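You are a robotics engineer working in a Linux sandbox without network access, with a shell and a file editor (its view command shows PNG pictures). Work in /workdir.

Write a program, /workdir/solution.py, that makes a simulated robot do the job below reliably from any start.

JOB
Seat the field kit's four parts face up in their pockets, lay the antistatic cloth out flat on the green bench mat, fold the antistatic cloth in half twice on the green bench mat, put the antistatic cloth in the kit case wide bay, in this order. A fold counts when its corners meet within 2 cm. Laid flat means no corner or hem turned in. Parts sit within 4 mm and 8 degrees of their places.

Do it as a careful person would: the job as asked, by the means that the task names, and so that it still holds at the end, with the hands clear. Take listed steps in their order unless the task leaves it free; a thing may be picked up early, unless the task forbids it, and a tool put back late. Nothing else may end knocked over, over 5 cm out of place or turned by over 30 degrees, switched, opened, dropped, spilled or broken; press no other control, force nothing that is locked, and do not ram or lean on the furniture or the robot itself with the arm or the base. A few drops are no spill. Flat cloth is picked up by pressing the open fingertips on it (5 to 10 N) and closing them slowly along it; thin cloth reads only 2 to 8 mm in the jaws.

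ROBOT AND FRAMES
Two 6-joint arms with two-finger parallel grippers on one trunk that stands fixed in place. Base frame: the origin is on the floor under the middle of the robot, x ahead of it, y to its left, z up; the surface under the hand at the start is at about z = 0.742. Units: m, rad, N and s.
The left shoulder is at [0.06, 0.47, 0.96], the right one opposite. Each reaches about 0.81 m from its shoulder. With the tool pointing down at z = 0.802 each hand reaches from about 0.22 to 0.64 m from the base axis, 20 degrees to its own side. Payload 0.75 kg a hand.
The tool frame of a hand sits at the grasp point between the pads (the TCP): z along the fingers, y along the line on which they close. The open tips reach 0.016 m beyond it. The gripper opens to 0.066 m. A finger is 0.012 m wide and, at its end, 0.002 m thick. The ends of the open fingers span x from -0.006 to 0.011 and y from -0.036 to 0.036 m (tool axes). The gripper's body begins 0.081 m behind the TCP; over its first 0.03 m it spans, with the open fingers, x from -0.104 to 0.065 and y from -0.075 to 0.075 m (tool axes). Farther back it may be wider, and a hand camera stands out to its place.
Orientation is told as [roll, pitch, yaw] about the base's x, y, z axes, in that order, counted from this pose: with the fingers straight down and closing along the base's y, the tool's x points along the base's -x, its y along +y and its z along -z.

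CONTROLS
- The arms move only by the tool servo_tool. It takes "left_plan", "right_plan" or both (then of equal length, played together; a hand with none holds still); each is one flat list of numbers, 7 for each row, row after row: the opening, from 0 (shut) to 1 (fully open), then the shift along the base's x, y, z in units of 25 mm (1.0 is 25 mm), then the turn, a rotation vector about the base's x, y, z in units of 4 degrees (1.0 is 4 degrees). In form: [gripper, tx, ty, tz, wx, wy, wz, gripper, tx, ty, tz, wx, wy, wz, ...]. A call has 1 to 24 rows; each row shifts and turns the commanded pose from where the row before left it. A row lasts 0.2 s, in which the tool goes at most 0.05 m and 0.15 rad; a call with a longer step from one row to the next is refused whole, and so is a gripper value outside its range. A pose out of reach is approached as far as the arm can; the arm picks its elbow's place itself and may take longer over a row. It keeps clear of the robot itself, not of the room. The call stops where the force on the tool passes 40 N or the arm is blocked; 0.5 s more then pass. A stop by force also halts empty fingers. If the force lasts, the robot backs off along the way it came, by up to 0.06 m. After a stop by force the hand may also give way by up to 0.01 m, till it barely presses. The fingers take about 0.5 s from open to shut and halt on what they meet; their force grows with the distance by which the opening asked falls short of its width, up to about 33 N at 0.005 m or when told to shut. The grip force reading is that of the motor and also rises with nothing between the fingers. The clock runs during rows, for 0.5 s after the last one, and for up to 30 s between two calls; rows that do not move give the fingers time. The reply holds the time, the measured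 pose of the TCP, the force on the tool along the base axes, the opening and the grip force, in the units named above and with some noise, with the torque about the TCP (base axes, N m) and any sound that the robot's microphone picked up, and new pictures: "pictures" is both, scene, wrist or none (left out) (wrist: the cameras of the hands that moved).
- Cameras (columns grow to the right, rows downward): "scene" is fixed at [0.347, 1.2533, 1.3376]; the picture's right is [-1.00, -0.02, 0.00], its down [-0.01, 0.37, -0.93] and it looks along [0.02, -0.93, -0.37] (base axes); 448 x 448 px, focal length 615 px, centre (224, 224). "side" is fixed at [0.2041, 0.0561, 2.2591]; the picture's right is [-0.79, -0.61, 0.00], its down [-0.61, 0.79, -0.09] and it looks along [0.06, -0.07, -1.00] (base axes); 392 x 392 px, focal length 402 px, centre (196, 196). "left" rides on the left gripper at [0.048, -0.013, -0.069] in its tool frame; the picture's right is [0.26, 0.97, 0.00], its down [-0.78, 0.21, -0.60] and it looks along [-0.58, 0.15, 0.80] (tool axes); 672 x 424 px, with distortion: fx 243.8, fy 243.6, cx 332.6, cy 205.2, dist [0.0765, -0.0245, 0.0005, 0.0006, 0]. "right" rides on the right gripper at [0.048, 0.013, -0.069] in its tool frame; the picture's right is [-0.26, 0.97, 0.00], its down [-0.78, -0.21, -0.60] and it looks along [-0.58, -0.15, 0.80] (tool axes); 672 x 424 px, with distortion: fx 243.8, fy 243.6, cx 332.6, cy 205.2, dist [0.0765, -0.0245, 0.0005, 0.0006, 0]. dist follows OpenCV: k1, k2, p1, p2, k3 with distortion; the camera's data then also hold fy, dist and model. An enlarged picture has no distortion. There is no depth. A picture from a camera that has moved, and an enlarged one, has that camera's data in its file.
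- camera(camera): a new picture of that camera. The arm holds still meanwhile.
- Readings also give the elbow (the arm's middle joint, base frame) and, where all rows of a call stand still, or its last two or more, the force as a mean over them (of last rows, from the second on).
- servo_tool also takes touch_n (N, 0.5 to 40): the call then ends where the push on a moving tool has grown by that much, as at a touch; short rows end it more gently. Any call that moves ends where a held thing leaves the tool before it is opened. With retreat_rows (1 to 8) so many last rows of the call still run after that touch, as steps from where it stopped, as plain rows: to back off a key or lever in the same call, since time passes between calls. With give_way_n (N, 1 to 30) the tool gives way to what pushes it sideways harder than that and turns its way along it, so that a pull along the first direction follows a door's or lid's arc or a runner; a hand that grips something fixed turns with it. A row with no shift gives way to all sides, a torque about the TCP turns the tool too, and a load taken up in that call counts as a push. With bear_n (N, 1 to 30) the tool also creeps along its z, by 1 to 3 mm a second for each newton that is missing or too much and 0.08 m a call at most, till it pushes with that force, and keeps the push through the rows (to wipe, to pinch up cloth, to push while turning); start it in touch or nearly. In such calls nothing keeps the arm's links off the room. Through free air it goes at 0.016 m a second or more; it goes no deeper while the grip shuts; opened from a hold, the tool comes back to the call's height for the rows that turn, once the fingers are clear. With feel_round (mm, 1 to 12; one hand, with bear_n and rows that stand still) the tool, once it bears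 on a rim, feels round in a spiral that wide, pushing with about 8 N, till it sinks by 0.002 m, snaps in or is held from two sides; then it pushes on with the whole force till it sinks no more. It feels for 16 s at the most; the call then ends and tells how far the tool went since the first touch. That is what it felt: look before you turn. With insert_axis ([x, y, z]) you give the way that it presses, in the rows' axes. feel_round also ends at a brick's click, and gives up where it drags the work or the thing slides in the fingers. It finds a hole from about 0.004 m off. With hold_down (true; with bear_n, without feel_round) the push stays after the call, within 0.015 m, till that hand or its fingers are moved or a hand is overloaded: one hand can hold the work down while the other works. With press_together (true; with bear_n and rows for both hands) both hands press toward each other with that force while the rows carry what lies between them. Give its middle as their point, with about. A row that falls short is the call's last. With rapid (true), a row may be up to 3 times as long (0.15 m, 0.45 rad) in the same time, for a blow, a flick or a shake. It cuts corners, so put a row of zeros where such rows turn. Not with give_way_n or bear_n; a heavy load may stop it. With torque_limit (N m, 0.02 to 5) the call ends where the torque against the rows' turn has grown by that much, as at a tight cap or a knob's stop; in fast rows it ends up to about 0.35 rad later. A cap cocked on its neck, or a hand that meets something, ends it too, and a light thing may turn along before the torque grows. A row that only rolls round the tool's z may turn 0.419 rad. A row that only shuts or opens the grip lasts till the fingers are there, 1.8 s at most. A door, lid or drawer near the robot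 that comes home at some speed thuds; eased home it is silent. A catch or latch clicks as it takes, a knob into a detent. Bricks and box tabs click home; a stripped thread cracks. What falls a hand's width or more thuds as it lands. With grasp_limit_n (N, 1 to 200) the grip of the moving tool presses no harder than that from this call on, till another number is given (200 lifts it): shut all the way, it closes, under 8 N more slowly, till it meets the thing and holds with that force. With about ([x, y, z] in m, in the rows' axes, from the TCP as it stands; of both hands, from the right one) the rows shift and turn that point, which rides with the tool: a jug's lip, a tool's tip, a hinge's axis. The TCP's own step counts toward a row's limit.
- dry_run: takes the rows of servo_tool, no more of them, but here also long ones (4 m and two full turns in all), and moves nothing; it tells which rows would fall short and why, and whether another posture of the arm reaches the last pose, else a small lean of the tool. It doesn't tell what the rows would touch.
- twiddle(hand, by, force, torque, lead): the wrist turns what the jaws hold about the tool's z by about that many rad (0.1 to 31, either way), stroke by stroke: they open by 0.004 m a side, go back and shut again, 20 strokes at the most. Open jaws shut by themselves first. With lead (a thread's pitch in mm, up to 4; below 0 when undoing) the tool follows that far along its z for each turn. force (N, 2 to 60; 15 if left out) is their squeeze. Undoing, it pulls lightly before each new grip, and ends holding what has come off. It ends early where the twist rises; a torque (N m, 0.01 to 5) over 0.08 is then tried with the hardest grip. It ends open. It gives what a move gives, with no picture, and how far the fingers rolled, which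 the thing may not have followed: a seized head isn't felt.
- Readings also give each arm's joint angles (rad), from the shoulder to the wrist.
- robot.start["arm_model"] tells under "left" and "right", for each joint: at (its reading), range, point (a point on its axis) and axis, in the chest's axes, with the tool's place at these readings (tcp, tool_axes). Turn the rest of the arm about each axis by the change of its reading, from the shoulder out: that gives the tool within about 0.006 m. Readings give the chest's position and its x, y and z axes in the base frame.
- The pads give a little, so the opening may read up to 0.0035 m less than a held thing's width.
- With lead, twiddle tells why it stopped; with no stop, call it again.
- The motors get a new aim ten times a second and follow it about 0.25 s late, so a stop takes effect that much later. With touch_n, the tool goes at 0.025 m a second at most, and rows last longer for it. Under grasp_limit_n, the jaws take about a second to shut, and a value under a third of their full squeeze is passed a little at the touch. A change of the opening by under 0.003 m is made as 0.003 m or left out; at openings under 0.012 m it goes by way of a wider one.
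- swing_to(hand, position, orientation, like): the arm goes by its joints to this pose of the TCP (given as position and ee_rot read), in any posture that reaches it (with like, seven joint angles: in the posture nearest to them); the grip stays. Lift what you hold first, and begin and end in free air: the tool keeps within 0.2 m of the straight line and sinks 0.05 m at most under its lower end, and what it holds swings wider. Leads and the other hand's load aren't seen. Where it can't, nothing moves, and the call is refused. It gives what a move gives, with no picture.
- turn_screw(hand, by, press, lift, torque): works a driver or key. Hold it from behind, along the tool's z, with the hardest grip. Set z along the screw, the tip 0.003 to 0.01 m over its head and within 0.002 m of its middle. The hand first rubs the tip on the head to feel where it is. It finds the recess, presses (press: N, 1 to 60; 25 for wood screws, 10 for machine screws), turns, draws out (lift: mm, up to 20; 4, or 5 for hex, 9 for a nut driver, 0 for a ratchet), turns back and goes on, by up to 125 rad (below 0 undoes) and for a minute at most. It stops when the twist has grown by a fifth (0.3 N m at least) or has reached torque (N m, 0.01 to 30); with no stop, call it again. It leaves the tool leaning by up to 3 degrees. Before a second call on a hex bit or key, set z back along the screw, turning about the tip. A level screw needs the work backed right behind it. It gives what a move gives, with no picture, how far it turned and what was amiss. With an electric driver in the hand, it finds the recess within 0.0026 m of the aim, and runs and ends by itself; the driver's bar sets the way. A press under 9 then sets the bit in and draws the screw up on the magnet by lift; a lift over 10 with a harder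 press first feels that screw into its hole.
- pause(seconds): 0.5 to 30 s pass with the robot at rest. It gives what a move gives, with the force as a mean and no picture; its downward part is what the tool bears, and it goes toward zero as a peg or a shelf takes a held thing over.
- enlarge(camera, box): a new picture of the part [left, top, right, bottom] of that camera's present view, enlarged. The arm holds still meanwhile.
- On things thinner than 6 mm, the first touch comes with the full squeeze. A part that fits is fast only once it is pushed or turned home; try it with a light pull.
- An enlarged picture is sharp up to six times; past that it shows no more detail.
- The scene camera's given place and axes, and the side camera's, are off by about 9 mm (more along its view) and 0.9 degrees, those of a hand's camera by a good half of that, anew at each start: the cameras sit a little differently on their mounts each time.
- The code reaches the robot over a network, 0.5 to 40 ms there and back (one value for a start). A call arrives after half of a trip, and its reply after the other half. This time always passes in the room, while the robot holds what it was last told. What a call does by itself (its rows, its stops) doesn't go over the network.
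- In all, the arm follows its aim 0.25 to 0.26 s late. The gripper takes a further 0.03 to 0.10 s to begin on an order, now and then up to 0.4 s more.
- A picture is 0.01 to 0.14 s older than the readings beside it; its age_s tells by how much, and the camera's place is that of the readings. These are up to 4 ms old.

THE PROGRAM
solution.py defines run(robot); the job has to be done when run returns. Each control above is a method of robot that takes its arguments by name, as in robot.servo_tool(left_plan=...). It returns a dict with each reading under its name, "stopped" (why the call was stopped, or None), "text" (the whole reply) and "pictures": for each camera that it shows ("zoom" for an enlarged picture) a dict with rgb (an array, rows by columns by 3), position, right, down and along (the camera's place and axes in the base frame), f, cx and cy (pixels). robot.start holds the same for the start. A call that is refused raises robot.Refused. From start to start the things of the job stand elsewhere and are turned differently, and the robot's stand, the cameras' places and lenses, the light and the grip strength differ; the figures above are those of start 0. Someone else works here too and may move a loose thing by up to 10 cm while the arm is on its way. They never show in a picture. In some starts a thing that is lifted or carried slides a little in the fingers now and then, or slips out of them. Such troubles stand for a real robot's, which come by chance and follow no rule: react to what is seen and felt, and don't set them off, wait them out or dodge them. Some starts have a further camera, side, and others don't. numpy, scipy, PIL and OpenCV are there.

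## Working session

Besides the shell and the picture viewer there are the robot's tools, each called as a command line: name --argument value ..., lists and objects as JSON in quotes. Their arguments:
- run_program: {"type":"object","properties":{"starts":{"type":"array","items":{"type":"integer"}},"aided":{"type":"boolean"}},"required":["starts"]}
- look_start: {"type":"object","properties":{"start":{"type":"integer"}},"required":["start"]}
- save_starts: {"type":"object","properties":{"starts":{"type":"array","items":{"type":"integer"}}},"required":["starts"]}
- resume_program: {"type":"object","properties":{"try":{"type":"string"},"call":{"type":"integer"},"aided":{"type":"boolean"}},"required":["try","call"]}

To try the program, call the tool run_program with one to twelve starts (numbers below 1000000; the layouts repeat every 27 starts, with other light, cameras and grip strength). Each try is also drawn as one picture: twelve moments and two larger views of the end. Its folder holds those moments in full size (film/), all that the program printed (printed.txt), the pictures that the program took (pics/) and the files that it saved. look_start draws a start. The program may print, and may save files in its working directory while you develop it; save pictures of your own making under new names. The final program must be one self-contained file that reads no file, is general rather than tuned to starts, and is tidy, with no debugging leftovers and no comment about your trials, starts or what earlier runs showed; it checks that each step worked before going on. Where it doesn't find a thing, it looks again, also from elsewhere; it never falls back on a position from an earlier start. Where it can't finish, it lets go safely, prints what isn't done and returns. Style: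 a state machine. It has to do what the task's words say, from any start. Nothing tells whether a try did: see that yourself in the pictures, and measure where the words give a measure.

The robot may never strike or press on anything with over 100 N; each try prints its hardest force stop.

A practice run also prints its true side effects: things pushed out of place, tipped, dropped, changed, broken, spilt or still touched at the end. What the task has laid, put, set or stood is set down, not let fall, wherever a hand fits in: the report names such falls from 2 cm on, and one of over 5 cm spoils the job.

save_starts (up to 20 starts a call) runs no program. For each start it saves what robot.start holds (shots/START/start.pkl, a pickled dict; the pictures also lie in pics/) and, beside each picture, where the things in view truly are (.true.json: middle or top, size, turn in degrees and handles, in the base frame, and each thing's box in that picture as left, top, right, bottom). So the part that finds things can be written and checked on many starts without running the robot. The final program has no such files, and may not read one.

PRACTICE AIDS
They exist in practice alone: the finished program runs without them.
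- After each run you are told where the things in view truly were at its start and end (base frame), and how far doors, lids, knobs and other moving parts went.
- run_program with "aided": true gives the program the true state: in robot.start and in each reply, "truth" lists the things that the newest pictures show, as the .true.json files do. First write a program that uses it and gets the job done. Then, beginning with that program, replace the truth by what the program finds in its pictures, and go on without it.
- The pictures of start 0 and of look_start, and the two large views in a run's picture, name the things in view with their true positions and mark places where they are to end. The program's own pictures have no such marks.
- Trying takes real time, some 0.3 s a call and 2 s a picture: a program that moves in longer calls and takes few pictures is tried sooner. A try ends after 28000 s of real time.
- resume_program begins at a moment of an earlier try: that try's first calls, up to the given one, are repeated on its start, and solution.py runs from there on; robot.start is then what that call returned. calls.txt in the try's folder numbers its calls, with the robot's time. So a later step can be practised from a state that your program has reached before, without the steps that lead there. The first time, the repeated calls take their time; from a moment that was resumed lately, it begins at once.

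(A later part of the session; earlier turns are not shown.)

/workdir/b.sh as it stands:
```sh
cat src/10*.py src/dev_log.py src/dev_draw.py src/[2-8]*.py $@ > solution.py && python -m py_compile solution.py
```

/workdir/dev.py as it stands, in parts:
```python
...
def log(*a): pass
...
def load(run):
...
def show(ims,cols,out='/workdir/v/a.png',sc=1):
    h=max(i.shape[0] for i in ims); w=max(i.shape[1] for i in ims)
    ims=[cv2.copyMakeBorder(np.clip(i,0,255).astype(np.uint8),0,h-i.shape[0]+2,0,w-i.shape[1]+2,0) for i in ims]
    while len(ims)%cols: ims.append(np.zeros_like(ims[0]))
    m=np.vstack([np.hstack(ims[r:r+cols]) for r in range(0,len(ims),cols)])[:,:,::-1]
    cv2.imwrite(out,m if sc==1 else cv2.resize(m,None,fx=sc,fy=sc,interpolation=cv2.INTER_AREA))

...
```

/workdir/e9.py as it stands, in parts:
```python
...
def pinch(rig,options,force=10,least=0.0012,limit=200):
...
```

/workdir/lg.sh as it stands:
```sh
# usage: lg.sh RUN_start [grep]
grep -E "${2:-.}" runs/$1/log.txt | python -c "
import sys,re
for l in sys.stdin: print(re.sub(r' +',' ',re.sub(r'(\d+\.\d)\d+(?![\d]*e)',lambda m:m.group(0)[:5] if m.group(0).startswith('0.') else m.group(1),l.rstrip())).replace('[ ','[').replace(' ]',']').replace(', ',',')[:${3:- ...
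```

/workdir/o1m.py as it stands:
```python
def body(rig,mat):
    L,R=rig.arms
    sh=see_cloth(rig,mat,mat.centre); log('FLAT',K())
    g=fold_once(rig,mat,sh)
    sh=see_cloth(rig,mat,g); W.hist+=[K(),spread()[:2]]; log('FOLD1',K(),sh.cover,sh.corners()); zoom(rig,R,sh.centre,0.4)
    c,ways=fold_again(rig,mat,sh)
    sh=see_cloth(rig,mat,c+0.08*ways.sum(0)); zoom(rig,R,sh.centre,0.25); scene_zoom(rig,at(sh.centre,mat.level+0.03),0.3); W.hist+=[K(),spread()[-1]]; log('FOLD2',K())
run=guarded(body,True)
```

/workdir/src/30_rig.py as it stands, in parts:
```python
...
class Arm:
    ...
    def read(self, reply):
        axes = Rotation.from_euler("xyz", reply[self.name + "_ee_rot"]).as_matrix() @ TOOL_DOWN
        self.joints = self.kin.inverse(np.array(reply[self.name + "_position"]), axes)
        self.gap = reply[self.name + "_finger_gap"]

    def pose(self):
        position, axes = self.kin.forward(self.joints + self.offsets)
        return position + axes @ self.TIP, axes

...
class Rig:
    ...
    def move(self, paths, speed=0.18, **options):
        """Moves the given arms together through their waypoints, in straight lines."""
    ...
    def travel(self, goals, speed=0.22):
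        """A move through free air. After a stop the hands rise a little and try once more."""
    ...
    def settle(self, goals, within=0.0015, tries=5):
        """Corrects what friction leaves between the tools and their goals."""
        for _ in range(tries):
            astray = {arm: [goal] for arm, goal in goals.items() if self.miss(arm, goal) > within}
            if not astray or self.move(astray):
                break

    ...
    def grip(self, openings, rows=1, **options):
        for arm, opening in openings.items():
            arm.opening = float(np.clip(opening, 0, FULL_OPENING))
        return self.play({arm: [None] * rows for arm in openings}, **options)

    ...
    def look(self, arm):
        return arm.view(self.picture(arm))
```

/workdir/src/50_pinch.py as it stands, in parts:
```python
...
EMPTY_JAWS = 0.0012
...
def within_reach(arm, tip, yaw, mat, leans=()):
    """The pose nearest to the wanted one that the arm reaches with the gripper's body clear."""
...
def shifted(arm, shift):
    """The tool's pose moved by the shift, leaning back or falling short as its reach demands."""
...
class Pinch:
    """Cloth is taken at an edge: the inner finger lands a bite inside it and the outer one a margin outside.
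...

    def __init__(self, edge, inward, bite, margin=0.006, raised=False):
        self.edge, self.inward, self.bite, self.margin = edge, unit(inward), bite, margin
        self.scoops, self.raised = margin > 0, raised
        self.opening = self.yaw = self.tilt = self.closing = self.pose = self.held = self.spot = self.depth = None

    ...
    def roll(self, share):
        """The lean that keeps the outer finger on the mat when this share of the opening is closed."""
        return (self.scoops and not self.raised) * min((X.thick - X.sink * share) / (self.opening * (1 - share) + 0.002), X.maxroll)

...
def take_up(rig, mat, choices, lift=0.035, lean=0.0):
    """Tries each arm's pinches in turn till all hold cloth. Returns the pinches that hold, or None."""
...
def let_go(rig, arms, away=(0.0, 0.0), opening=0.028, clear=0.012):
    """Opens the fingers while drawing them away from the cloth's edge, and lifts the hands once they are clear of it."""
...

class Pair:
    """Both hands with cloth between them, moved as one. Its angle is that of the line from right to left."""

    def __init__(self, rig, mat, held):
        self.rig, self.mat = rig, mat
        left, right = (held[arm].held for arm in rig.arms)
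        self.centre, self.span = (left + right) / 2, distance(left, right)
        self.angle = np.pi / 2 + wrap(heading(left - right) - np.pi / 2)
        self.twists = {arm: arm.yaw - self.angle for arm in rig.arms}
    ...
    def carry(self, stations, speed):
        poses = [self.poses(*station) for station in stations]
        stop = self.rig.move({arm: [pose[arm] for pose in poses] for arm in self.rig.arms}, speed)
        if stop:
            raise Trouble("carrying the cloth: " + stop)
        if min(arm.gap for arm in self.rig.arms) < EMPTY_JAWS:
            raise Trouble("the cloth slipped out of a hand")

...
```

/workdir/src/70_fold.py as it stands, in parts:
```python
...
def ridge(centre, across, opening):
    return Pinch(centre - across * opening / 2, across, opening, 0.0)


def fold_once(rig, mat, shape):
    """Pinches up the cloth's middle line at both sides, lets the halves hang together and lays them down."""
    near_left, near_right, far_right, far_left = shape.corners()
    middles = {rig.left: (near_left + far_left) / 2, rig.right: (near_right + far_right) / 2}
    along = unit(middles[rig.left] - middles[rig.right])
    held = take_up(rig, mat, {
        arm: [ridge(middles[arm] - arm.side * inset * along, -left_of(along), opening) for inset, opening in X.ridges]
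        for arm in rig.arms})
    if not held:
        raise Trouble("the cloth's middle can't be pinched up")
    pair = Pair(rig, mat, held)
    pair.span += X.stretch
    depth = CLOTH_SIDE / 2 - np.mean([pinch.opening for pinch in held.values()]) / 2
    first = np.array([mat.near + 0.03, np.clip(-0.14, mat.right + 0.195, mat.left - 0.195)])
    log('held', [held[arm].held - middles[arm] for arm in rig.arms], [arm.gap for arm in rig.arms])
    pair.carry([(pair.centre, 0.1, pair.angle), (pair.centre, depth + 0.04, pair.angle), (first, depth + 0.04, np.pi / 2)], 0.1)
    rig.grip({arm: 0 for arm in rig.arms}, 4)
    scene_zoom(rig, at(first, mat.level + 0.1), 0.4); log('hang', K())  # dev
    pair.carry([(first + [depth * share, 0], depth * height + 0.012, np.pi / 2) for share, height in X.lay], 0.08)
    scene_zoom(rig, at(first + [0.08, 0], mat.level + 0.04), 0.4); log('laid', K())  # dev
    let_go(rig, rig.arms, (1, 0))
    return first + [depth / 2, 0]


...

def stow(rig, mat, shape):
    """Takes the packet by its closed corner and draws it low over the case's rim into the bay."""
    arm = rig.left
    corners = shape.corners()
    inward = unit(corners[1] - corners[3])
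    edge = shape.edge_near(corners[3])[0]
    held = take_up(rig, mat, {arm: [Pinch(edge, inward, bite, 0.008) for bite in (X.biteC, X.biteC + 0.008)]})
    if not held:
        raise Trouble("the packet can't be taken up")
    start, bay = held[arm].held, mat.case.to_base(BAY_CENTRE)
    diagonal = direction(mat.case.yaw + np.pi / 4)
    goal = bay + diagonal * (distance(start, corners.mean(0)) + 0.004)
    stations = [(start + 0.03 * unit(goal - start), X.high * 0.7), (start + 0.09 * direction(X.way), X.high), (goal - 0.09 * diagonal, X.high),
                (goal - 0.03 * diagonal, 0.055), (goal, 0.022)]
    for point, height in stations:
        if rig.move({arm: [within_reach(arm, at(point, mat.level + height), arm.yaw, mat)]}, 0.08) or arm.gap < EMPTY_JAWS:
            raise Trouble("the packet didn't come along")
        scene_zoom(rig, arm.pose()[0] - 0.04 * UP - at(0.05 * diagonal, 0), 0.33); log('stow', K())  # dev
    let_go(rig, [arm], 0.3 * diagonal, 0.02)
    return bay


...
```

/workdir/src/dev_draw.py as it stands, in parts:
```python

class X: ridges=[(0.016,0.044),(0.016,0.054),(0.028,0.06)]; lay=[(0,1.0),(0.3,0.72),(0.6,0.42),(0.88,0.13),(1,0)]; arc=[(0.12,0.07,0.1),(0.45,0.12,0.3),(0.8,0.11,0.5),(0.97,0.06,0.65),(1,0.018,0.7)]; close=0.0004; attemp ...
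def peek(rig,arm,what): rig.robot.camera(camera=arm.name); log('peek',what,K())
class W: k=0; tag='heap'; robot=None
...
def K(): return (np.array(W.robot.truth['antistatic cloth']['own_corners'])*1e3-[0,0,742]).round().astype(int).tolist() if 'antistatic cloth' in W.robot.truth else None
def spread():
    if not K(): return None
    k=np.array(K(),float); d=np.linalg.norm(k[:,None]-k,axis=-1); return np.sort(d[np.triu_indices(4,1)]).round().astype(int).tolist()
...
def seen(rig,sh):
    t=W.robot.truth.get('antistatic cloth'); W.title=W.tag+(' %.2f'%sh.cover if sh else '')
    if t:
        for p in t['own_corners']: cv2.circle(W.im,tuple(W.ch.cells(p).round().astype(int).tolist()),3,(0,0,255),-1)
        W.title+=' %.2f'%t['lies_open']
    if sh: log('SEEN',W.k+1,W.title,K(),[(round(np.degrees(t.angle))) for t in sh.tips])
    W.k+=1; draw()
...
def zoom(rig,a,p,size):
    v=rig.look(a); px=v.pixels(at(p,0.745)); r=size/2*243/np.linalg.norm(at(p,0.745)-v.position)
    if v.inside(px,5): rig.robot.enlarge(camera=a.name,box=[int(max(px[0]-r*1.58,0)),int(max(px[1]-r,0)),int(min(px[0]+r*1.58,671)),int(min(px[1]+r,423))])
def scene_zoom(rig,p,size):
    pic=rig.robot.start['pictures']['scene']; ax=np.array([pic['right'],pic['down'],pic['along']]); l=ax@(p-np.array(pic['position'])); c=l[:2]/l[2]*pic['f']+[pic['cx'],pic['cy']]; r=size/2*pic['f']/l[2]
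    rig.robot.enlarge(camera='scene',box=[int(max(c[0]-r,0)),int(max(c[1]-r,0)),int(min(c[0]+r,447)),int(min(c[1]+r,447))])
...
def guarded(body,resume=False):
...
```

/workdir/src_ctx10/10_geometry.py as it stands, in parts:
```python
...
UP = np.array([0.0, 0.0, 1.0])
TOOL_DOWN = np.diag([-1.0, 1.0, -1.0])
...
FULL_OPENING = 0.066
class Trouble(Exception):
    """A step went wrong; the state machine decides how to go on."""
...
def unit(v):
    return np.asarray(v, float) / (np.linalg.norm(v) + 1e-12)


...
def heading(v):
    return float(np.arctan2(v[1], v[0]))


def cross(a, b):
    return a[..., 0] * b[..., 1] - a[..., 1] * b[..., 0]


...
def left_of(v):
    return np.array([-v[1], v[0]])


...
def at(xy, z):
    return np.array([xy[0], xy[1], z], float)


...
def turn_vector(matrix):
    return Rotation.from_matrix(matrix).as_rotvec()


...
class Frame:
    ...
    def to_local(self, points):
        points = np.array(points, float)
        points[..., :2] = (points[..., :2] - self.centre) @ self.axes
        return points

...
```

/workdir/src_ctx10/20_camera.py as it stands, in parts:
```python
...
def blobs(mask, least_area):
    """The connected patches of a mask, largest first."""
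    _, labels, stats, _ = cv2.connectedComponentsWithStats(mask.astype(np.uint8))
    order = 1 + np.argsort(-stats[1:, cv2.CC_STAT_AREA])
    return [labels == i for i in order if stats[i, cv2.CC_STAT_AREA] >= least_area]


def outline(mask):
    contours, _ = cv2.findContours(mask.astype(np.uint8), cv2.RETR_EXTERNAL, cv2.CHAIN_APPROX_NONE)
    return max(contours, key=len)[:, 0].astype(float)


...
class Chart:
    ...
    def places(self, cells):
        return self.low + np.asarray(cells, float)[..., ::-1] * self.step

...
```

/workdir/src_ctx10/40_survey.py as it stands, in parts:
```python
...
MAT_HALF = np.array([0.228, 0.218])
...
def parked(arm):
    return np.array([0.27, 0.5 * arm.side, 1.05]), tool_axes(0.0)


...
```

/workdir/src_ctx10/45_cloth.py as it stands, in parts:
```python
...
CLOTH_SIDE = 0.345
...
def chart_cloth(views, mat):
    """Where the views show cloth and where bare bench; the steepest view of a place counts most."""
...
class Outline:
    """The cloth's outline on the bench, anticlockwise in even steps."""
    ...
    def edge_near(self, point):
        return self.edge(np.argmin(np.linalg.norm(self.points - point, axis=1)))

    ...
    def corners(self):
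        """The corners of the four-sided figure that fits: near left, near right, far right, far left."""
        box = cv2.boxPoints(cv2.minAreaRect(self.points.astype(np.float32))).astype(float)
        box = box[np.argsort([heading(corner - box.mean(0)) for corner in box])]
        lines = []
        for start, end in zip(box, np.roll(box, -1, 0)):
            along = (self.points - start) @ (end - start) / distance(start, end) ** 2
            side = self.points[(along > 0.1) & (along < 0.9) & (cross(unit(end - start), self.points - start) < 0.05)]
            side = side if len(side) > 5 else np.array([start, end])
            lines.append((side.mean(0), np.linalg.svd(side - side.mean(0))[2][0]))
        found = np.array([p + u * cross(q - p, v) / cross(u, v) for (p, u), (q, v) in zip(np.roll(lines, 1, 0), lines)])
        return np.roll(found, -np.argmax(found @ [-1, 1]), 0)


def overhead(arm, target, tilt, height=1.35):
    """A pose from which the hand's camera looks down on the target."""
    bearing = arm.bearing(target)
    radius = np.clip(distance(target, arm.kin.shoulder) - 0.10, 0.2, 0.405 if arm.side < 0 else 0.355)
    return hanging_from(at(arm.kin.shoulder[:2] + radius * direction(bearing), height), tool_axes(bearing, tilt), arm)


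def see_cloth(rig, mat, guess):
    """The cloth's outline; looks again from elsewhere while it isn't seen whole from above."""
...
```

```bash
cd /workdir; sh lg.sh 062_start11 "." 220 | tail -30; cat > zz.py <<'E'
from dev import *
# zz.py COLS WIDTH RUN... : all enlargements of the runs
ims=[]; w=int(sys.argv[2])
for run in sys.argv[3:]:
    L,extra=pickle.load(open('runs/%s/log.pkl'%run,'rb'))
    for n,kw,r in L:
        if n=='enlarge':
            im=cv2.imdecode(r['pictures']['zoom']['rgb'],1); im=im[im.shape[0]//7:-im.shape[0]//5] if kw['camera']=='scene' else im[::-1,::-1]
            ims.append(cv2.resize(np.float32(im),(w,int(w*0.65)),interpolation=cv2.INTER_AREA))
show(ims,int(sys.argv[1]))
E
python zz.py 3 330 062_start11
```

```text
1 t200 resumed 057_start11
10 t205 SEEN 1 heap 0.97 0.98 [[302,114,1],[637,95,20],[624,-234,15],[291,-224,4]] [93,93,101,101]
10 t205 FLAT [[302,114,1],[637,95,20],[624,-234,15],[291,-224,4]]
37 t243 slid left 0.001 0.002 0.022 across 0.001 5 0.002 0.043 [3,3,1,-2,-2,2,3]
37 t243 slid right 0.004 0.000 0.022 across -0.001 5 0.002 0.045 [3,2,2,1,0,0,1]
39 t245 P left ridge 0.044 tilt 0.00 0.002 OK
39 t245 P right ridge 0.044 tilt 0.00 0.002 OK
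39 t245 held [array([0.002,-0.015]),array([0.002,0.016])] [0.002,0.002]
42 t251 hang [[314,47,44],[330,38,46],[332,-293,69],[293,-283,53]]
44 t255 laid [[304,50,7],[322,41,1],[344,-288,1],[298,-279,2]]
56 t265 SEEN 2 heap 0.49 0.50 [[307,50,9],[322,41,1],[344,-288,1],[296,-279,2]] [98,98,103,107]
56 t265 FOLD1 [[307,50,9],[322,41,1],[344,-288,1],[296,-279,2]] 0.487 [[0.305 0.048]
 [0.305 -0.287]
 [0.474 -0.294]
 [0.479 0.051]]
83 t300 slid left -0.0 0.021 0.019 across -0.001 5 0.002 0.029 [2,6,14,16,19,22]
85 t303 P left scoop 0.03 tilt 0.11 0.002 OK
87 t305 raised [[318,51,1],[330,48,1],[344,-288,1],[299,-280,3]]
111 t334 slid right -0.004 0.021 0.022 across 0.000 5 0.002 0.027 [4,6,10,14,17,19,22]
113 t336 P right scoop 0.028 tilt 0.65 0.0 fail
117 t339 taken [[325,51,1],[334,47,1],[344,-288,1],[299,-279,3]]
117 t339 the strip's end can't be taken up
117 t339 real 358.9
```

View /workdir/v/a.png

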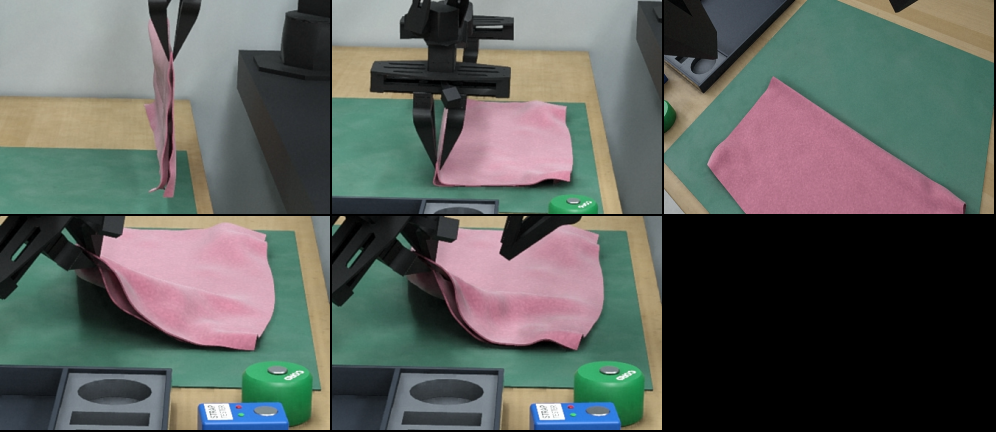

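```bash
cd /workdir; cat kq.py; python kq.py 062_start11
```

```text
from dev import *
ims=[]
for run in sys.argv[1:]:
    L,rig,V,ex=load(run); a=rig.right
    ids=[i for i,(n,kw,r) in enumerate(L) if n=='servo_tool' and 'right' in r['pictures']]; out=[]
    for i in ids:
        r=L[i][2]; p=r['pictures']['right']; a.read(r); v=View(p,*a.eye(a.joints_at(p))); q=v.pixels(a.pose()[0]).astype(int)
        ims.append(cv2.resize(v.rgb[max(q[1]-110,0):q[1]+70,q[0]-110:q[0]+110]*1.4,None,fx=1.1,fy=1.1,interpolation=cv2.INTER_CUBIC))
        tip,ax=a.pose(); f=[tip+s*ax[:,1]*a.gap/2 for s in(1,-1)]
        out.append('g%.0f y%.0f/%.0f z%.1f/%.1f F%.0f'%(a.gap*1e3,f[0][1]*1e3,f[1][1]*1e3,f[0][2]*1e3-742,f[1][2]*1e3-742,r['right_force'][2]))
    print(*out,sep=' | ')
show(ims,4)
g38 y60/22 z4.4/3.6 F6 | g32 y55/22 z4.4/3.6 F9 | g27 y49/22 z4.7/3.9 F9 | g22 y42/21 z4.3/3.7 F13 | g16 y36/21 z4.2/3.7 F10 | g10 y31/21 z4.1/3.8 F13 | g0 y23/23 z3.9/3.9 F11
```

View /workdir/v/a.png

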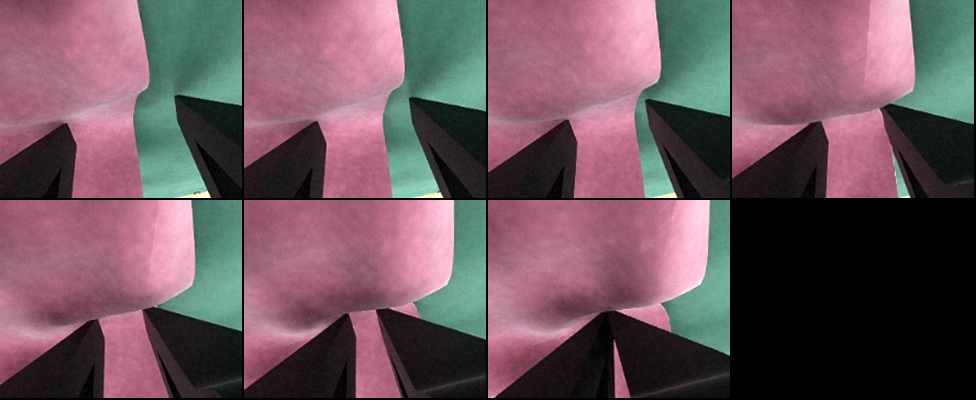

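```bash
cd /workdir
python - <<'E'
s=open('src/70_fold.py').read()
a=s.index('def fold_once'); b=s.index('def stow(')
mid='''def crimp(rig, mat, shape):
    """Pinches a crease into the near half's left hem. Turned over, that hem will stand off the mat."""
    near_left, _, _, far_left = shape.corners()
    edge, inward = shape.edge_near(0.75 * near_left + 0.25 * far_left)
    if not take_up(rig, mat, {rig.left: [Pinch(edge, inward, X.biteF)] * 2}, 0.012):
        raise Trouble("the hem can't be pinched")
    let_go(rig, [rig.left])
    scene_zoom(rig, at(edge, mat.level + 0.01), 0.2); log('crimped', K())  # dev


def fold_once(rig, mat, shape):
    """Pinches up the cloth's middle line at both sides, lets the halves hang together and lays them down."""
    near_left, near_right, far_right, far_left = shape.corners()
    middles = {rig.left: (near_left + far_left) / 2, rig.right: (near_right + far_right) / 2}
    along = unit(middles[rig.left] - middles[rig.right])
    held = take_up(rig, mat, {
        arm: [ridge(middles[arm] - arm.side * inset * along, -left_of(along), opening) for inset, opening in X.ridges]
        for arm in rig.arms})
    if not held:
        raise Trouble("the cloth's middle can't be pinched up")
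    pair = Pair(rig, mat, held)
    pair.span += X.stretch
    depth = CLOTH_SIDE / 2 - np.mean([pinch.opening for pinch in held.values()]) / 2
    last = np.array([mat.near + 0.035, np.clip(-0.14, mat.right + 0.195, mat.left - 0.195)])
    log('held', [held[arm].held - middles[arm] for arm in rig.arms], [arm.gap for arm in rig.arms])
    stations = [(last + [ahead, 0], depth * height + 0.012, np.pi / 2) for ahead, height in X.lay]
    pair.carry([(pair.centre, 0.1, pair.angle), (pair.centre, depth + 0.04, pair.angle), (stations[0][0], depth + 0.04, np.pi / 2)], 0.1)
    rig.grip({arm: 0 for arm in rig.arms}, 4)
    scene_zoom(rig, at(stations[0][0], mat.level + 0.1), 0.4); log('hang', K())  # dev
    pair.carry(stations, 0.08)
    log('laid', K())  # dev
    let_go(rig, rig.arms, (-0.5, 0))
    return last + [depth / 2, 0]


def fold_again(rig, mat, shape):
    """Takes the strip's left end in the middle, with both layers, and turns it over onto the right end.

    Returns where the lowest layer's corner lies, and the ways into the packet from there.
    """
    left, arm = rig.arms
    near_left, near_right, far_right, far_left = shape.corners()
    inward = unit(near_right - near_left)
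    along = left_of(inward)
    edge = (near_left + far_left) / 2
    rig.travel({left: parked(left)})
    middle = at(edge, mat.level + 0.02); scene_zoom(rig, middle, 0.22)  # dev
    X.pics = dict(pictures='wrist')  # dev
    held = take_up(rig, mat, {arm: [Pinch(edge, inward, X.bite2, X.margin2, X.raised)]}, 0.03)
    X.pics = {}; scene_zoom(rig, middle, 0.22); log('taken', K())  # dev
    if not held:
        raise Trouble("the strip's end can't be taken up")
    grasp = held[arm]
    inset, depth = (grasp.spot - near_left) @ along, (grasp.spot - edge) @ inward
    goal = near_right + inset * along - (depth - X.out2) * inward

    def station(share, height, lean):
        return within_reach(arm, at(grasp.held + share * (goal - grasp.held), mat.level + height), heading(along), mat,
                            [(-along, grasp.tilt), (inward, lean)])
    middle = at((near_right + far_right + near_left + far_left) / 4 + 0.05 * inward, mat.level + 0.04)  # dev
    for step in X.arc:
        if rig.move({arm: [station(*step)]}, 0.08) or arm.gap < EMPTY_JAWS:
            raise Trouble("the strip's end didn't come along")
        scene_zoom(rig, middle, 0.3); log('arc', step, arm.pose()[0], K())  # dev
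    rig.settle({arm: station(*X.arc[-1])}, 0.0015, 4)
    log('placed', arm.pose()[0], goal, near_right, K())
    let_go(rig, [arm], inward, 0.022, 0.04)
    return far_right, np.array([-along, -inward])


'''
open('src/70_fold.py','w').write(s[:a]+mid+s[b:])
s=open('src/dev_draw.py').read()
s=s.replace('lay=[(0,1.0),(0.3,0.72),(0.6,0.42),(0.88,0.13),(1,0)]','lay=[(0.225,1.0),(0.15,0.8),(0.1,0.56),(0.05,0.3),(0.015,0.12),(0,0)]; biteF=0.04; raised=True').replace('bite2=0.028','bite2=0.026').replace('margin2=0.016','margin2=0.012')
open('src/dev_draw.py','w').write(s)
s=open('o1m.py').read()
s=s.replace("    g=fold_once","    crimp(rig,mat,sh); sh=see_cloth(rig,mat,mat.centre); g=fold_once")
open('o1m.py','w').write(s)
E
sh b.sh res.py o1m.py; python chk.py
```

```text
unused: ['PRESS_ON_CLOTH', 'peek', 'run']
X missing set()
```

resume_program --try "057_start11" --call 160 --aided true

```text
start 11: the program ran to its end; ended at 358 s after 159 calls; force stops 0; side effects: none; picture: runs/063_start11/film.png
truly, at the start (base frame, m): strap tester middle [0.33, 0.26, 0.757], turned -84.0 degrees; earthing block middle [0.341, 0.45, 0.759], turned -131.0 degrees; fuse pack middle [0.316, 0.361, 0.757], turned -65.0 degrees; cord reel middle [0.305, 0.181, 0.756], turned 57.0 degrees; antistatic cloth middle [0.458, -0.533, 0.76], its own corners [[0.358, -0.523, 0.741], [0.457, -0.471, 0.741], [0.497, -0.631, 0.741], [0.423, -0.649, 0.764]], 28% lying open; green bench mat top [0.5, -0.09, 0.742], turned -90.0 degrees; kit case wide bay top [0.565, 0.272, 0.744], turned -90.0 degrees; kit case middle [0.528, 0.272, 0.753], turned -180.0 degrees
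truly, at the end (base frame, m): strap tester middle [0.33, 0.26, 0.757], turned -84.0 degrees; earthing block middle [0.341, 0.45, 0.759], turned -131.0 degrees; fuse pack middle [0.316, 0.361, 0.757], turned -65.0 degrees; cord reel middle [0.305, 0.181, 0.756], turned 57.0 degrees; antistatic cloth middle [0.391, -0.164, 0.748], its own corners [[0.492, -0.024, 0.744], [0.418, -0.273, 0.747], [0.45, -0.272, 0.76], [0.46, -0.289, 0.743]], 36% lying open; green bench mat top [0.5, -0.09, 0.742], turned -90.0 degrees; kit case wide bay top [0.565, 0.272, 0.744], turned -90.0 degrees
357.9 [[473, 54, 8], [438, 57, 24], [450, -272, 18], [460, -289, 1]] [26, 39] [[492, -24, 2], [418, -273, 5], [450, -272, 18], [460, -289, 1]] 267
```

```bash
cd /workdir; sh lg.sh 063_start11 "slid|crimp|hang|laid|taken| P |FOLD|SHORT|STOP" 170 | tail -30; python zz.py 4 250 063_start11; cp v/a.png v/b.png; python kq.py 063_start11
```

```text
25 t222 STOP stopped in row 1 (left hand): the held thing left the tool; the commanded pose is now the measured one
31 t229 STOP stopped in row 1 (left hand): the held thing left the tool; the commanded pose is now the measured one
33 t231 STOP stopped in row 1 (left hand): the held thing left the tool; the commanded pose is now the measured one
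36 t234 STOP stopped in row 1 (left hand): the held thing left the tool; the commanded pose is now the measured one
38 t237 slid left 0.002 0.023 0.023 across 0.002 5 0.002 0.040 [2,4,9,14,16,21,24]
40 t239 P left scoop 0.04 tilt 0.04 0.002 OK
44 t242 crimped [[328,109,1],[632,98,20],[624,-234,15],[291,-221,4]]
69 t267 STOP stopped in row 1 (left hand): the held thing left the tool; the commanded pose is now the measured one
72 t270 STOP stopped in row 1 (right hand): the held thing left the tool; the commanded pose is now the measured one
81 t285 slid left 0.000 0.003 0.022 across -0.002 5 0.002 0.043 [2,2,2,3,3,5,4]
81 t285 slid right 0.002 0.002 0.022 across 0.002 5 0.002 0.044 [2,4,2,2,2,3,3]
83 t287 P left ridge 0.044 tilt 0.00 0.002 OK
83 t287 P right ridge 0.044 tilt 0.00 0.002 OK
86 t292 hang [[551,40,22],[573,45,61],[559,-279,47],[517,-282,39]]
87 t297 laid [[473,53,9],[438,56,24],[450,-272,18],[460,-289,1]]
99 t306 FOLD1 [[473,54,8],[438,57,24],[450,-272,18],[460,-289,1]] 0.494 [[0.305 0.061]
129 t335 slid right -0.005 0.016 0.019 across -0.000 5 0.002 0.026 [4,7,10,13,14,16]
131 t338 P right scoop 0.026 tilt 0.45 0.001 OK
132 t338 taken [[473,49,12],[427,46,22],[450,-272,18],[460,-289,1]]
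159 t358 FOLD2 [[492,-24,2],[418,-273,5],[450,-272,18],[460,-289,1]]
g33 y64/32 z3.4/2.4 F7 | g27 y59/32 z3.5/2.4 F9 | g21 y53/32 z3.5/2.6 F10 | g15 y47/32 z3.3/2.7 F9 | g10 y44/33 z3.1/2.7 F8 | g2 y37/35 z2.9/2.8 F10
```

View /workdir/v/b.png

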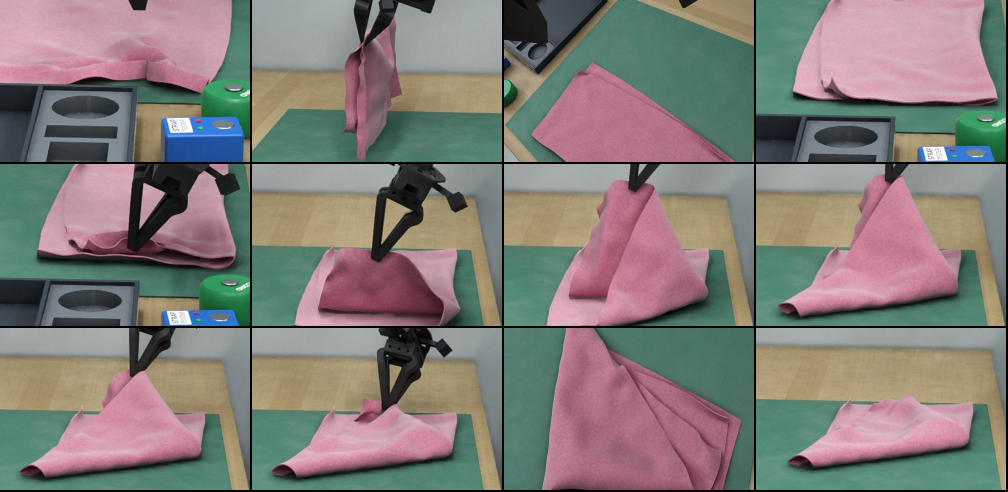

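View /workdir/v/a.png

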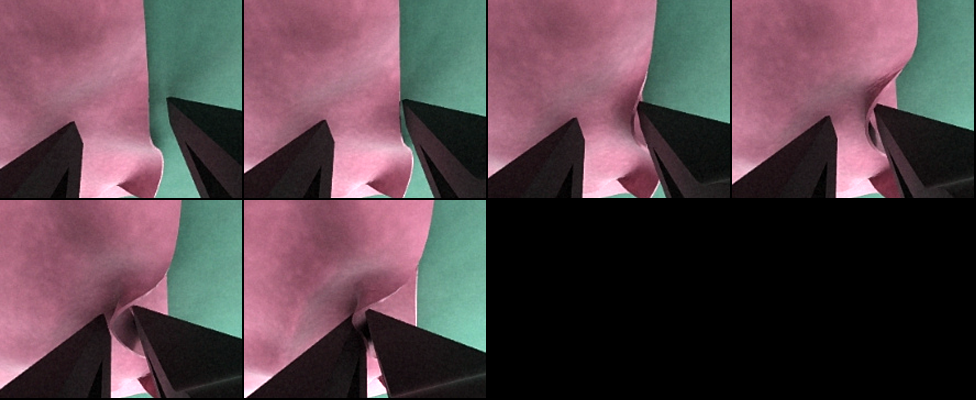

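```bash
cd /workdir
python - <<'E'
s=open('src/50_pinch.py').read()
s=s.replace("margin=0.006, raised=False):","margin=0.006, drop=0.0):").replace("self.scoops, self.raised = margin > 0, raised","self.scoops, self.drop = margin > 0, drop")
s=s.replace("        return (self.scoops and not self.raised) * min(","        if self.drop:\n            return self.drop / self.opening\n        return self.scoops * min(")
open('src/50_pinch.py','w').write(s)
s=open('src/70_fold.py').read()
a=s.index('def crimp'); b=s.index('def fold_once')
s=s[:a]+s[b:]
s=s.replace("last = np.array([mat.near + 0.035, np.clip(-0.14, mat.right + 0.195, mat.left - 0.195)])","last = np.array([mat.near + 0.2, mat.right + CLOTH_SIDE / 2 - X.over])")
s=s.replace("(last + [ahead, 0], depth","(last - [ahead, 0], depth").replace("let_go(rig, rig.arms, (-0.5, 0))\n    return last + [depth / 2, 0]","let_go(rig, rig.arms, (0.5, 0))\n    return last - [depth / 2, 0]")
a=s.index('def fold_again'); b=s.index('def stow(')
mid='''def fold_again(rig, mat, shape):
    """Takes the strip's right end in the middle, with both layers, and turns it over onto the left end.

    The end juts over the mat's edge, so the outer finger gets below the lower layer.
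    Returns where the lowest layer's corner lies, and the ways into the packet from there.
    """
    left, arm = rig.arms
    near_left, near_right, far_right, far_left = shape.corners()
    inward = unit(near_left - near_right)
    along = -left_of(inward)
    edge = shape.edge_near(near_right + X.inset2 * along)[0]
    log('overhang', -MAT_HALF[1] - mat.to_local(edge)[1])
    rig.travel({left: parked(left)})
    middle = at(edge, mat.level + 0.02)  # dev
    X.pics = dict(pictures='wrist'); X.force = X.force2  # dev
    held = take_up(rig, mat, {arm: [Pinch(edge, inward, X.bite2, X.margin2, X.drop)]}, 0.03)
    X.pics = {}; X.force = 5; scene_zoom(rig, middle, 0.22); log('taken', K())  # dev
    if not held:
        raise Trouble("the strip's end can't be taken up")
    grasp = held[arm]
    inset, depth = (grasp.spot - near_right) @ along, (grasp.spot - edge) @ inward
    goal = near_left + inset * along - (depth - X.out2) * inward

    def station(share, height, lean):
        return within_reach(arm, at(grasp.held + share * (goal - grasp.held), mat.level + height), arm.yaw, mat,
                            [(-along, grasp.tilt), (inward, lean)])
    middle = at((near_right + far_right + near_left + far_left) / 4 + 0.03 * inward, mat.level + 0.04)  # dev
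    for step in X.arc:
        if rig.move({arm: [station(*step)]}, 0.08) or arm.gap < EMPTY_JAWS:
            raise Trouble("the strip's end didn't come along")
        scene_zoom(rig, middle, 0.3); log('arc', step, arm.pose()[0], turn_vector(arm.pose()[1] @ TOOL_DOWN.T), K())  # dev
    rig.settle({arm: station(*X.arc[-1])}, 0.0015, 4)
    log('placed', arm.pose()[0], goal, near_left, K())
    let_go(rig, [arm], inward, 0.022, 0.04)
    return near_left, np.array([along, -inward])


'''
open('src/70_fold.py','w').write(s[:a]+mid+s[b:])
s=open('src/dev_draw.py').read()
s=s.replace('biteF=0.04; raised=True','over=0.016; drop=0.003; force2=7').replace('margin2=0.012','margin2=0.01')
open('src/dev_draw.py','w').write(s)
s=open('o1m.py').read()
s=s.replace("    crimp(rig,mat,sh); sh=see_cloth(rig,mat,mat.centre); g=fold_once","    g=fold_once")
open('o1m.py','w').write(s)
E
sh b.sh res.py o1m.py; python chk.py
```

```text
unused: ['PRESS_ON_CLOTH', 'peek', 'run']
X missing set()
```

resume_program --try "057_start11" --call 160 --aided true

```text
start 11: the program ran to its end; ended at 344 s after 133 calls; force stops 0; side effects: none; picture: runs/064_start11/film.png
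truly, at the start (base frame, m): strap tester middle [0.33, 0.26, 0.757], turned -84.0 degrees; earthing block middle [0.341, 0.45, 0.759], turned -131.0 degrees; fuse pack middle [0.316, 0.361, 0.757], turned -65.0 degrees; cord reel middle [0.305, 0.181, 0.756], turned 57.0 degrees; antistatic cloth middle [0.458, -0.533, 0.76], its own corners [[0.358, -0.523, 0.741], [0.457, -0.471, 0.741], [0.497, -0.631, 0.741], [0.423, -0.649, 0.764]], 28% lying open; green bench mat top [0.5, -0.09, 0.742], turned -90.0 degrees; kit case wide bay top [0.565, 0.272, 0.744], turned -90.0 degrees; kit case middle [0.528, 0.272, 0.753], turned -180.0 degrees
truly, at the end (base frame, m): strap tester middle [0.33, 0.26, 0.757], turned -84.0 degrees; earthing block middle [0.341, 0.45, 0.759], turned -131.0 degrees; fuse pack middle [0.316, 0.361, 0.757], turned -65.0 degrees; cord reel middle [0.305, 0.181, 0.756], turned 57.0 degrees; antistatic cloth middle [0.395, -0.069, 0.748], its own corners [[0.311, -0.014, 0.747], [0.313, -0.001, 0.743], [0.327, 0.026, 0.762], [0.346, 0.048, 0.743]], 26% lying open; green bench mat top [0.5, -0.09, 0.742], turned -90.0 degrees; kit case wide bay top [0.565, 0.272, 0.744], turned -90.0 degrees
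344.1 [[315, 8, 5], [317, 20, 1], [312, -323, -1], [332, -329, 8]] [13, 23] [[311, -14, 5], [313, -1, 1], [327, 26, 20], [346, 48, 1]] 71
```

```bash
cd /workdir; sh lg.sh 064_start11 "slid|over|hang|laid|taken| P |FOLD|SHORT|arc|placed" 200 | tail -30; python zz.py 4 250 064_start11; cp v/a.png v/b.png; python kq.py 064_start11
```

```text
37 t240 slid left 0.000 0.002 0.022 across -0.001 5 0.002 0.044 [3,4,4,4,3,3,3]
37 t240 slid right 0.007 -0.000 0.022 across -0.002 5 0.002 0.044 [6,4,3,2,1,1,0]
40 t244 P left ridge 0.044 tilt 0.00 0.002 OK
40 t244 P right ridge 0.044 tilt 0.00 0.000 fail
62 t272 slid right 0.000 0.002 0.027 across 0.001 5 0.002 0.053 [0,1,2,3,2,4,5,3]
64 t275 P right ridge 0.054 tilt 0.00 0.002 OK
67 t281 hang [[252,0,26],[270,5,28],[265,-327,44],[230,-324,60]]
68 t286 laid [[315,8,5],[317,20,1],[311,-323,-1],[332,-329,7]]
80 t296 FOLD1 [[315,8,5],[317,20,1],[312,-323,-1],[332,-329,8]] 0.493 [[0.319 0.017]
83 t297 overhang 0.017
104 t322 slid right 0.002 0.009 0.018 across -0.002 7 0.002 0.026 [8,11,13,10,10]
106 t325 P right scoop 0.026 tilt 0.08 0.003 OK
107 t325 taken [[313,-16,3],[315,-2,1],[331,-338,31],[349,-337,48]]
109 t326 arc (0.12,0.07,0.1) [0.395 -0.271 0.810] [-0.100 -0.000 -0.021] [[313,-16,3],[315,-3,1],[337,-295,86],[352,-291,97]]
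111 t328 arc (0.45,0.12,0.3) [0.399 -0.175 0.862] [-0.300 0.002 -0.019] [[313,-16,3],[315,-2,1],[336,-188,139],[354,-187,151]]
113 t330 arc (0.8,0.11,0.5) [0.397 -0.069 0.851] [-0.391 -0.092 -0.035] [[313,-16,3],[315,-2,1],[335,-82,128],[351,-79,139]]
115 t332 arc (0.97,0.06,0.65) [0.399 -0.021 0.801] [-0.242 -0.276 -0.107] [[313,-16,3],[315,-2,1],[341,-47,73],[356,-41,84]]
117 t333 arc (1,0.018,0.7) [0.398 -0.011 0.760] [-0.247 -0.292 -0.130] [[311,-14,7],[314,-2,1],[333,-29,31],[352,-27,42]]
117 t333 placed [0.398 -0.011 0.760] [0.399 -0.011] [0.319 0.017] [[311,-14,7],[314,-2,1],[333,-29,31],[352,-27,42]]
121 t339 SHORT out of reach,: row 10 (row 10: joint 5 at its end (1 is at the shoulder); short by 0.007 m and 0.017 rad)
133 t344 FOLD2 [[311,-14,5],[313,-1,1],[327,26,20],[346,48,1]]
g30 y-294/-324 z1.7/-1.2 F8 | g24 y-295/-319 z1.7/-0.8 F10 | g17 y-296/-313 z1.7/-0.1 F10 | g12 y-301/-313 z1.9/0.6 F1 | g8 y-304/-312 z1.9/1.0 F8
```

View /workdir/v/b.png

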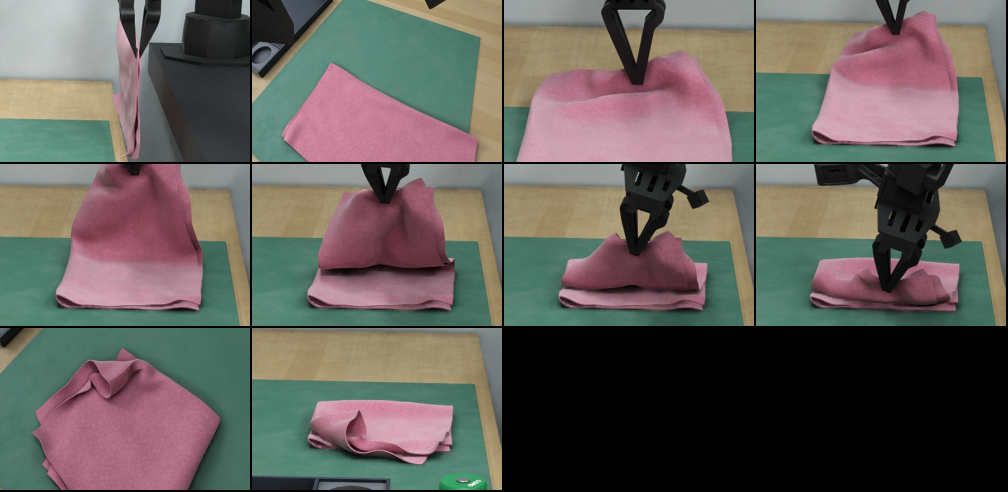

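View /workdir/v/a.png

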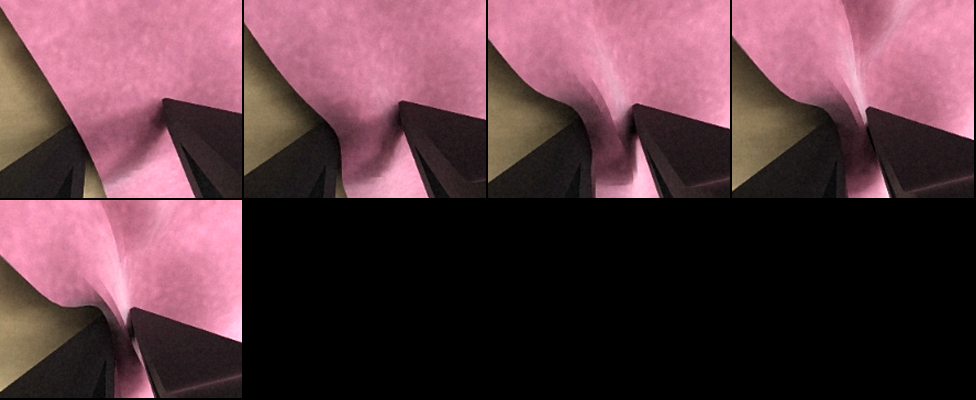

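```bash
cd /workdir
python - <<'E'
s=open('src/50_pinch.py').read()
s=s.replace("            return self.drop / self.opening\n","            return (self.drop if self.opening * (1 - share) > self.bite - X.caught else X.after) / self.opening\n")
s=s.replace('''class Pair:''','''def withdraw(rig, arm, opening=0.018):
    """Opens the fingers a little and draws them back along their own length."""
    rig.grip({arm: opening}, 2)
    back = -arm.pose()[1][:, 2]
    rig.move({arm: [shifted(arm, 0.03 * back)]}, 0.05)
    rig.move({arm: [shifted(arm, 0.07 * UP)]}, 0.12)


class Pair:''')
open('src/50_pinch.py','w').write(s)
s=open('src/45_cloth.py').read()
s=s.replace('''def overhead(''','''    def corner_near(self, guess, ways):
        """Where the two edges that run along these ways from near the guess would meet, and their true ways."""
        lines = []
        for way, other in (ways, ways[::-1]):
            along, across = (self.points - guess) @ way, (self.points - guess) @ other
            side = self.points[(along > 0.03) & (along < 0.14) & (abs(across) < 0.04)]
            if len(side) < 15:
                raise Trouble("the cloth's corner isn't where it should be")
            line = np.linalg.svd(side - side.mean(0))[2][0]
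            lines.append((side.mean(0), line * np.sign(line @ way)))
        (p, u), (q, v) = lines
        return p + u * cross(q - p, v) / cross(u, v), np.array([u, v])


def overhead(''').replace("[-1, 1]), 0)\n\n\n    def corner_near","[-1, 1]), 0)\n\n    def corner_near")
s+='''

def glance(rig, arm, mat, target):
    """The cloth's outline as one hand sees it from above the target."""
    arm.opening = FULL_OPENING
    rig.travel({arm: overhead(arm, target, 0.15, 1.28)})
    chart, cloth, _ = chart_cloth([rig.look(arm)], mat)
    patches = blobs(cloth, 3000)
    if not patches:
        raise Trouble("the cloth isn't to be seen")
    seen(rig, None)  # dev
    return Outline(chart.places(outline(patches[0])))
'''
open('src/45_cloth.py','w').write(s)
s=open('src/70_fold.py').read()
a=s.index("    rig.travel({left: parked(left)})\n    middle"); b=s.index('def stow(')
mid='''    middle = at(edge, mat.level + 0.02)  # dev
    X.pics = dict(pictures='wrist'); X.force = X.force2  # dev
    held = take_up(rig, mat, {arm: [Pinch(edge, inward, X.bite2, X.margin2, X.drop)]}, 0.02)
    X.pics = {}; X.force = 5; scene_zoom(rig, middle, 0.22); log('taken', K())  # dev
    if not held:
        raise Trouble("the strip's end can't be taken up")
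    grasp = held[arm]
    inset, depth = (grasp.spot - near_right) @ along, (grasp.spot - edge) @ inward
    tow = -inward * max(near_left[1] + 0.05, 0.02)
    start = grasp.held + tow
    rig.move({arm: [(at(start, mat.level + 0.025), grasp.pose[1])]}, 0.08)
    corner, (along, outward) = glance(rig, left, mat, near_left + tow + 0.06 * along).corner_near(near_left + tow, np.array([along, -inward]))
    rig.travel({left: parked(left)})
    goal = corner + (inset - X.pleat) * along + (depth - X.out2) * outward
    log('target', corner, near_left + tow, K())

    def station(share, height, lean):
        return within_reach(arm, at(start + share * (goal - start), mat.level + height), arm.yaw, mat, [(inward, lean)])
    middle = at(goal - 0.07 * inward, mat.level + 0.04)  # dev
    for step in X.arc:
        if rig.move({arm: [station(*step)]}, 0.08) or arm.gap < EMPTY_JAWS:
            raise Trouble("the strip's end didn't come along")
        if step[0] > 0.5: scene_zoom(rig, middle, 0.26); log('arc', step, arm.pose()[0], turn_vector(arm.pose()[1] @ TOOL_DOWN.T), K())  # dev
    rig.settle({arm: station(*X.arc[-1])}, 0.0015, 4)
    log('placed', arm.pose()[0], goal, corner, K())
    withdraw(rig, arm)
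    return corner, np.array([along, outward])


'''
open('src/70_fold.py','w').write(s[:a]+mid+s[b:])
s=open('src/dev_draw.py').read()
s=s.replace('over=0.016;','over=0.016; caught=0.005; after=0.0; pleat=0.004;').replace('margin2=0.01;','margin2=0.008;').replace('bite2=0.026','bite2=0.021').replace('(1,0.018,0.7)','(1,0.015,0.7)')
open('src/dev_draw.py','w').write(s)
E
cat > o2m.py <<'E'
def body(rig,mat):
    L,R=rig.arms
    sh=see_cloth(rig,mat,mat.centre+[-0.1,-0.06]); log('FOLD1',K(),sh.cover,sh.corners())
    c,ways=fold_again(rig,mat,sh)
    sh=see_cloth(rig,mat,c+0.08*ways.sum(0)); zoom(rig,R,sh.centre,0.3); scene_zoom(rig,at(sh.centre,mat.level+0.03),0.26); W.hist+=[K(),spread()[-1]]; log('FOLD2',K())
run=guarded(body,True)
E
sh b.sh res.py o2m.py; python chk.py
```

```text
unused: ['PRESS_ON_CLOTH', 'peek', 'run']
X missing set()
```

resume_program --try "064_start11" --call 240 --aided true

```text
start 11: the program ran to its end; ended at 351 s after 59 calls; force stops 0; side effects: none; picture: runs/065_start11/film.png
truly, at the start (base frame, m): strap tester middle [0.33, 0.26, 0.757], turned -84.0 degrees; earthing block middle [0.341, 0.45, 0.759], turned -131.0 degrees; fuse pack middle [0.316, 0.361, 0.757], turned -65.0 degrees; cord reel middle [0.305, 0.181, 0.756], turned 57.0 degrees; antistatic cloth middle [0.458, -0.533, 0.76], its own corners [[0.358, -0.523, 0.741], [0.457, -0.471, 0.741], [0.497, -0.631, 0.741], [0.423, -0.649, 0.764]], 28% lying open; green bench mat top [0.5, -0.09, 0.742], turned -90.0 degrees; kit case wide bay top [0.565, 0.272, 0.744], turned -90.0 degrees; kit case middle [0.528, 0.272, 0.753], turned -180.0 degrees
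truly, at the end (base frame, m): strap tester middle [0.33, 0.26, 0.757], turned -84.0 degrees; earthing block middle [0.341, 0.45, 0.759], turned -131.0 degrees; fuse pack middle [0.316, 0.361, 0.757], turned -65.0 degrees; cord reel middle [0.305, 0.181, 0.756], turned 57.0 degrees; antistatic cloth middle [0.403, -0.117, 0.749], its own corners [[0.31, -0.053, 0.747], [0.312, -0.04, 0.743], [0.37, -0.011, 0.758], [0.397, -0.001, 0.751]], 25% lying open; green bench mat top [0.5, -0.09, 0.742], turned -90.0 degrees; kit case wide bay top [0.565, 0.272, 0.744], turned -90.0 degrees
350.9 [[310, -53, 5], [312, -40, 1], [370, -11, 16], [397, -1, 9]] 101
```

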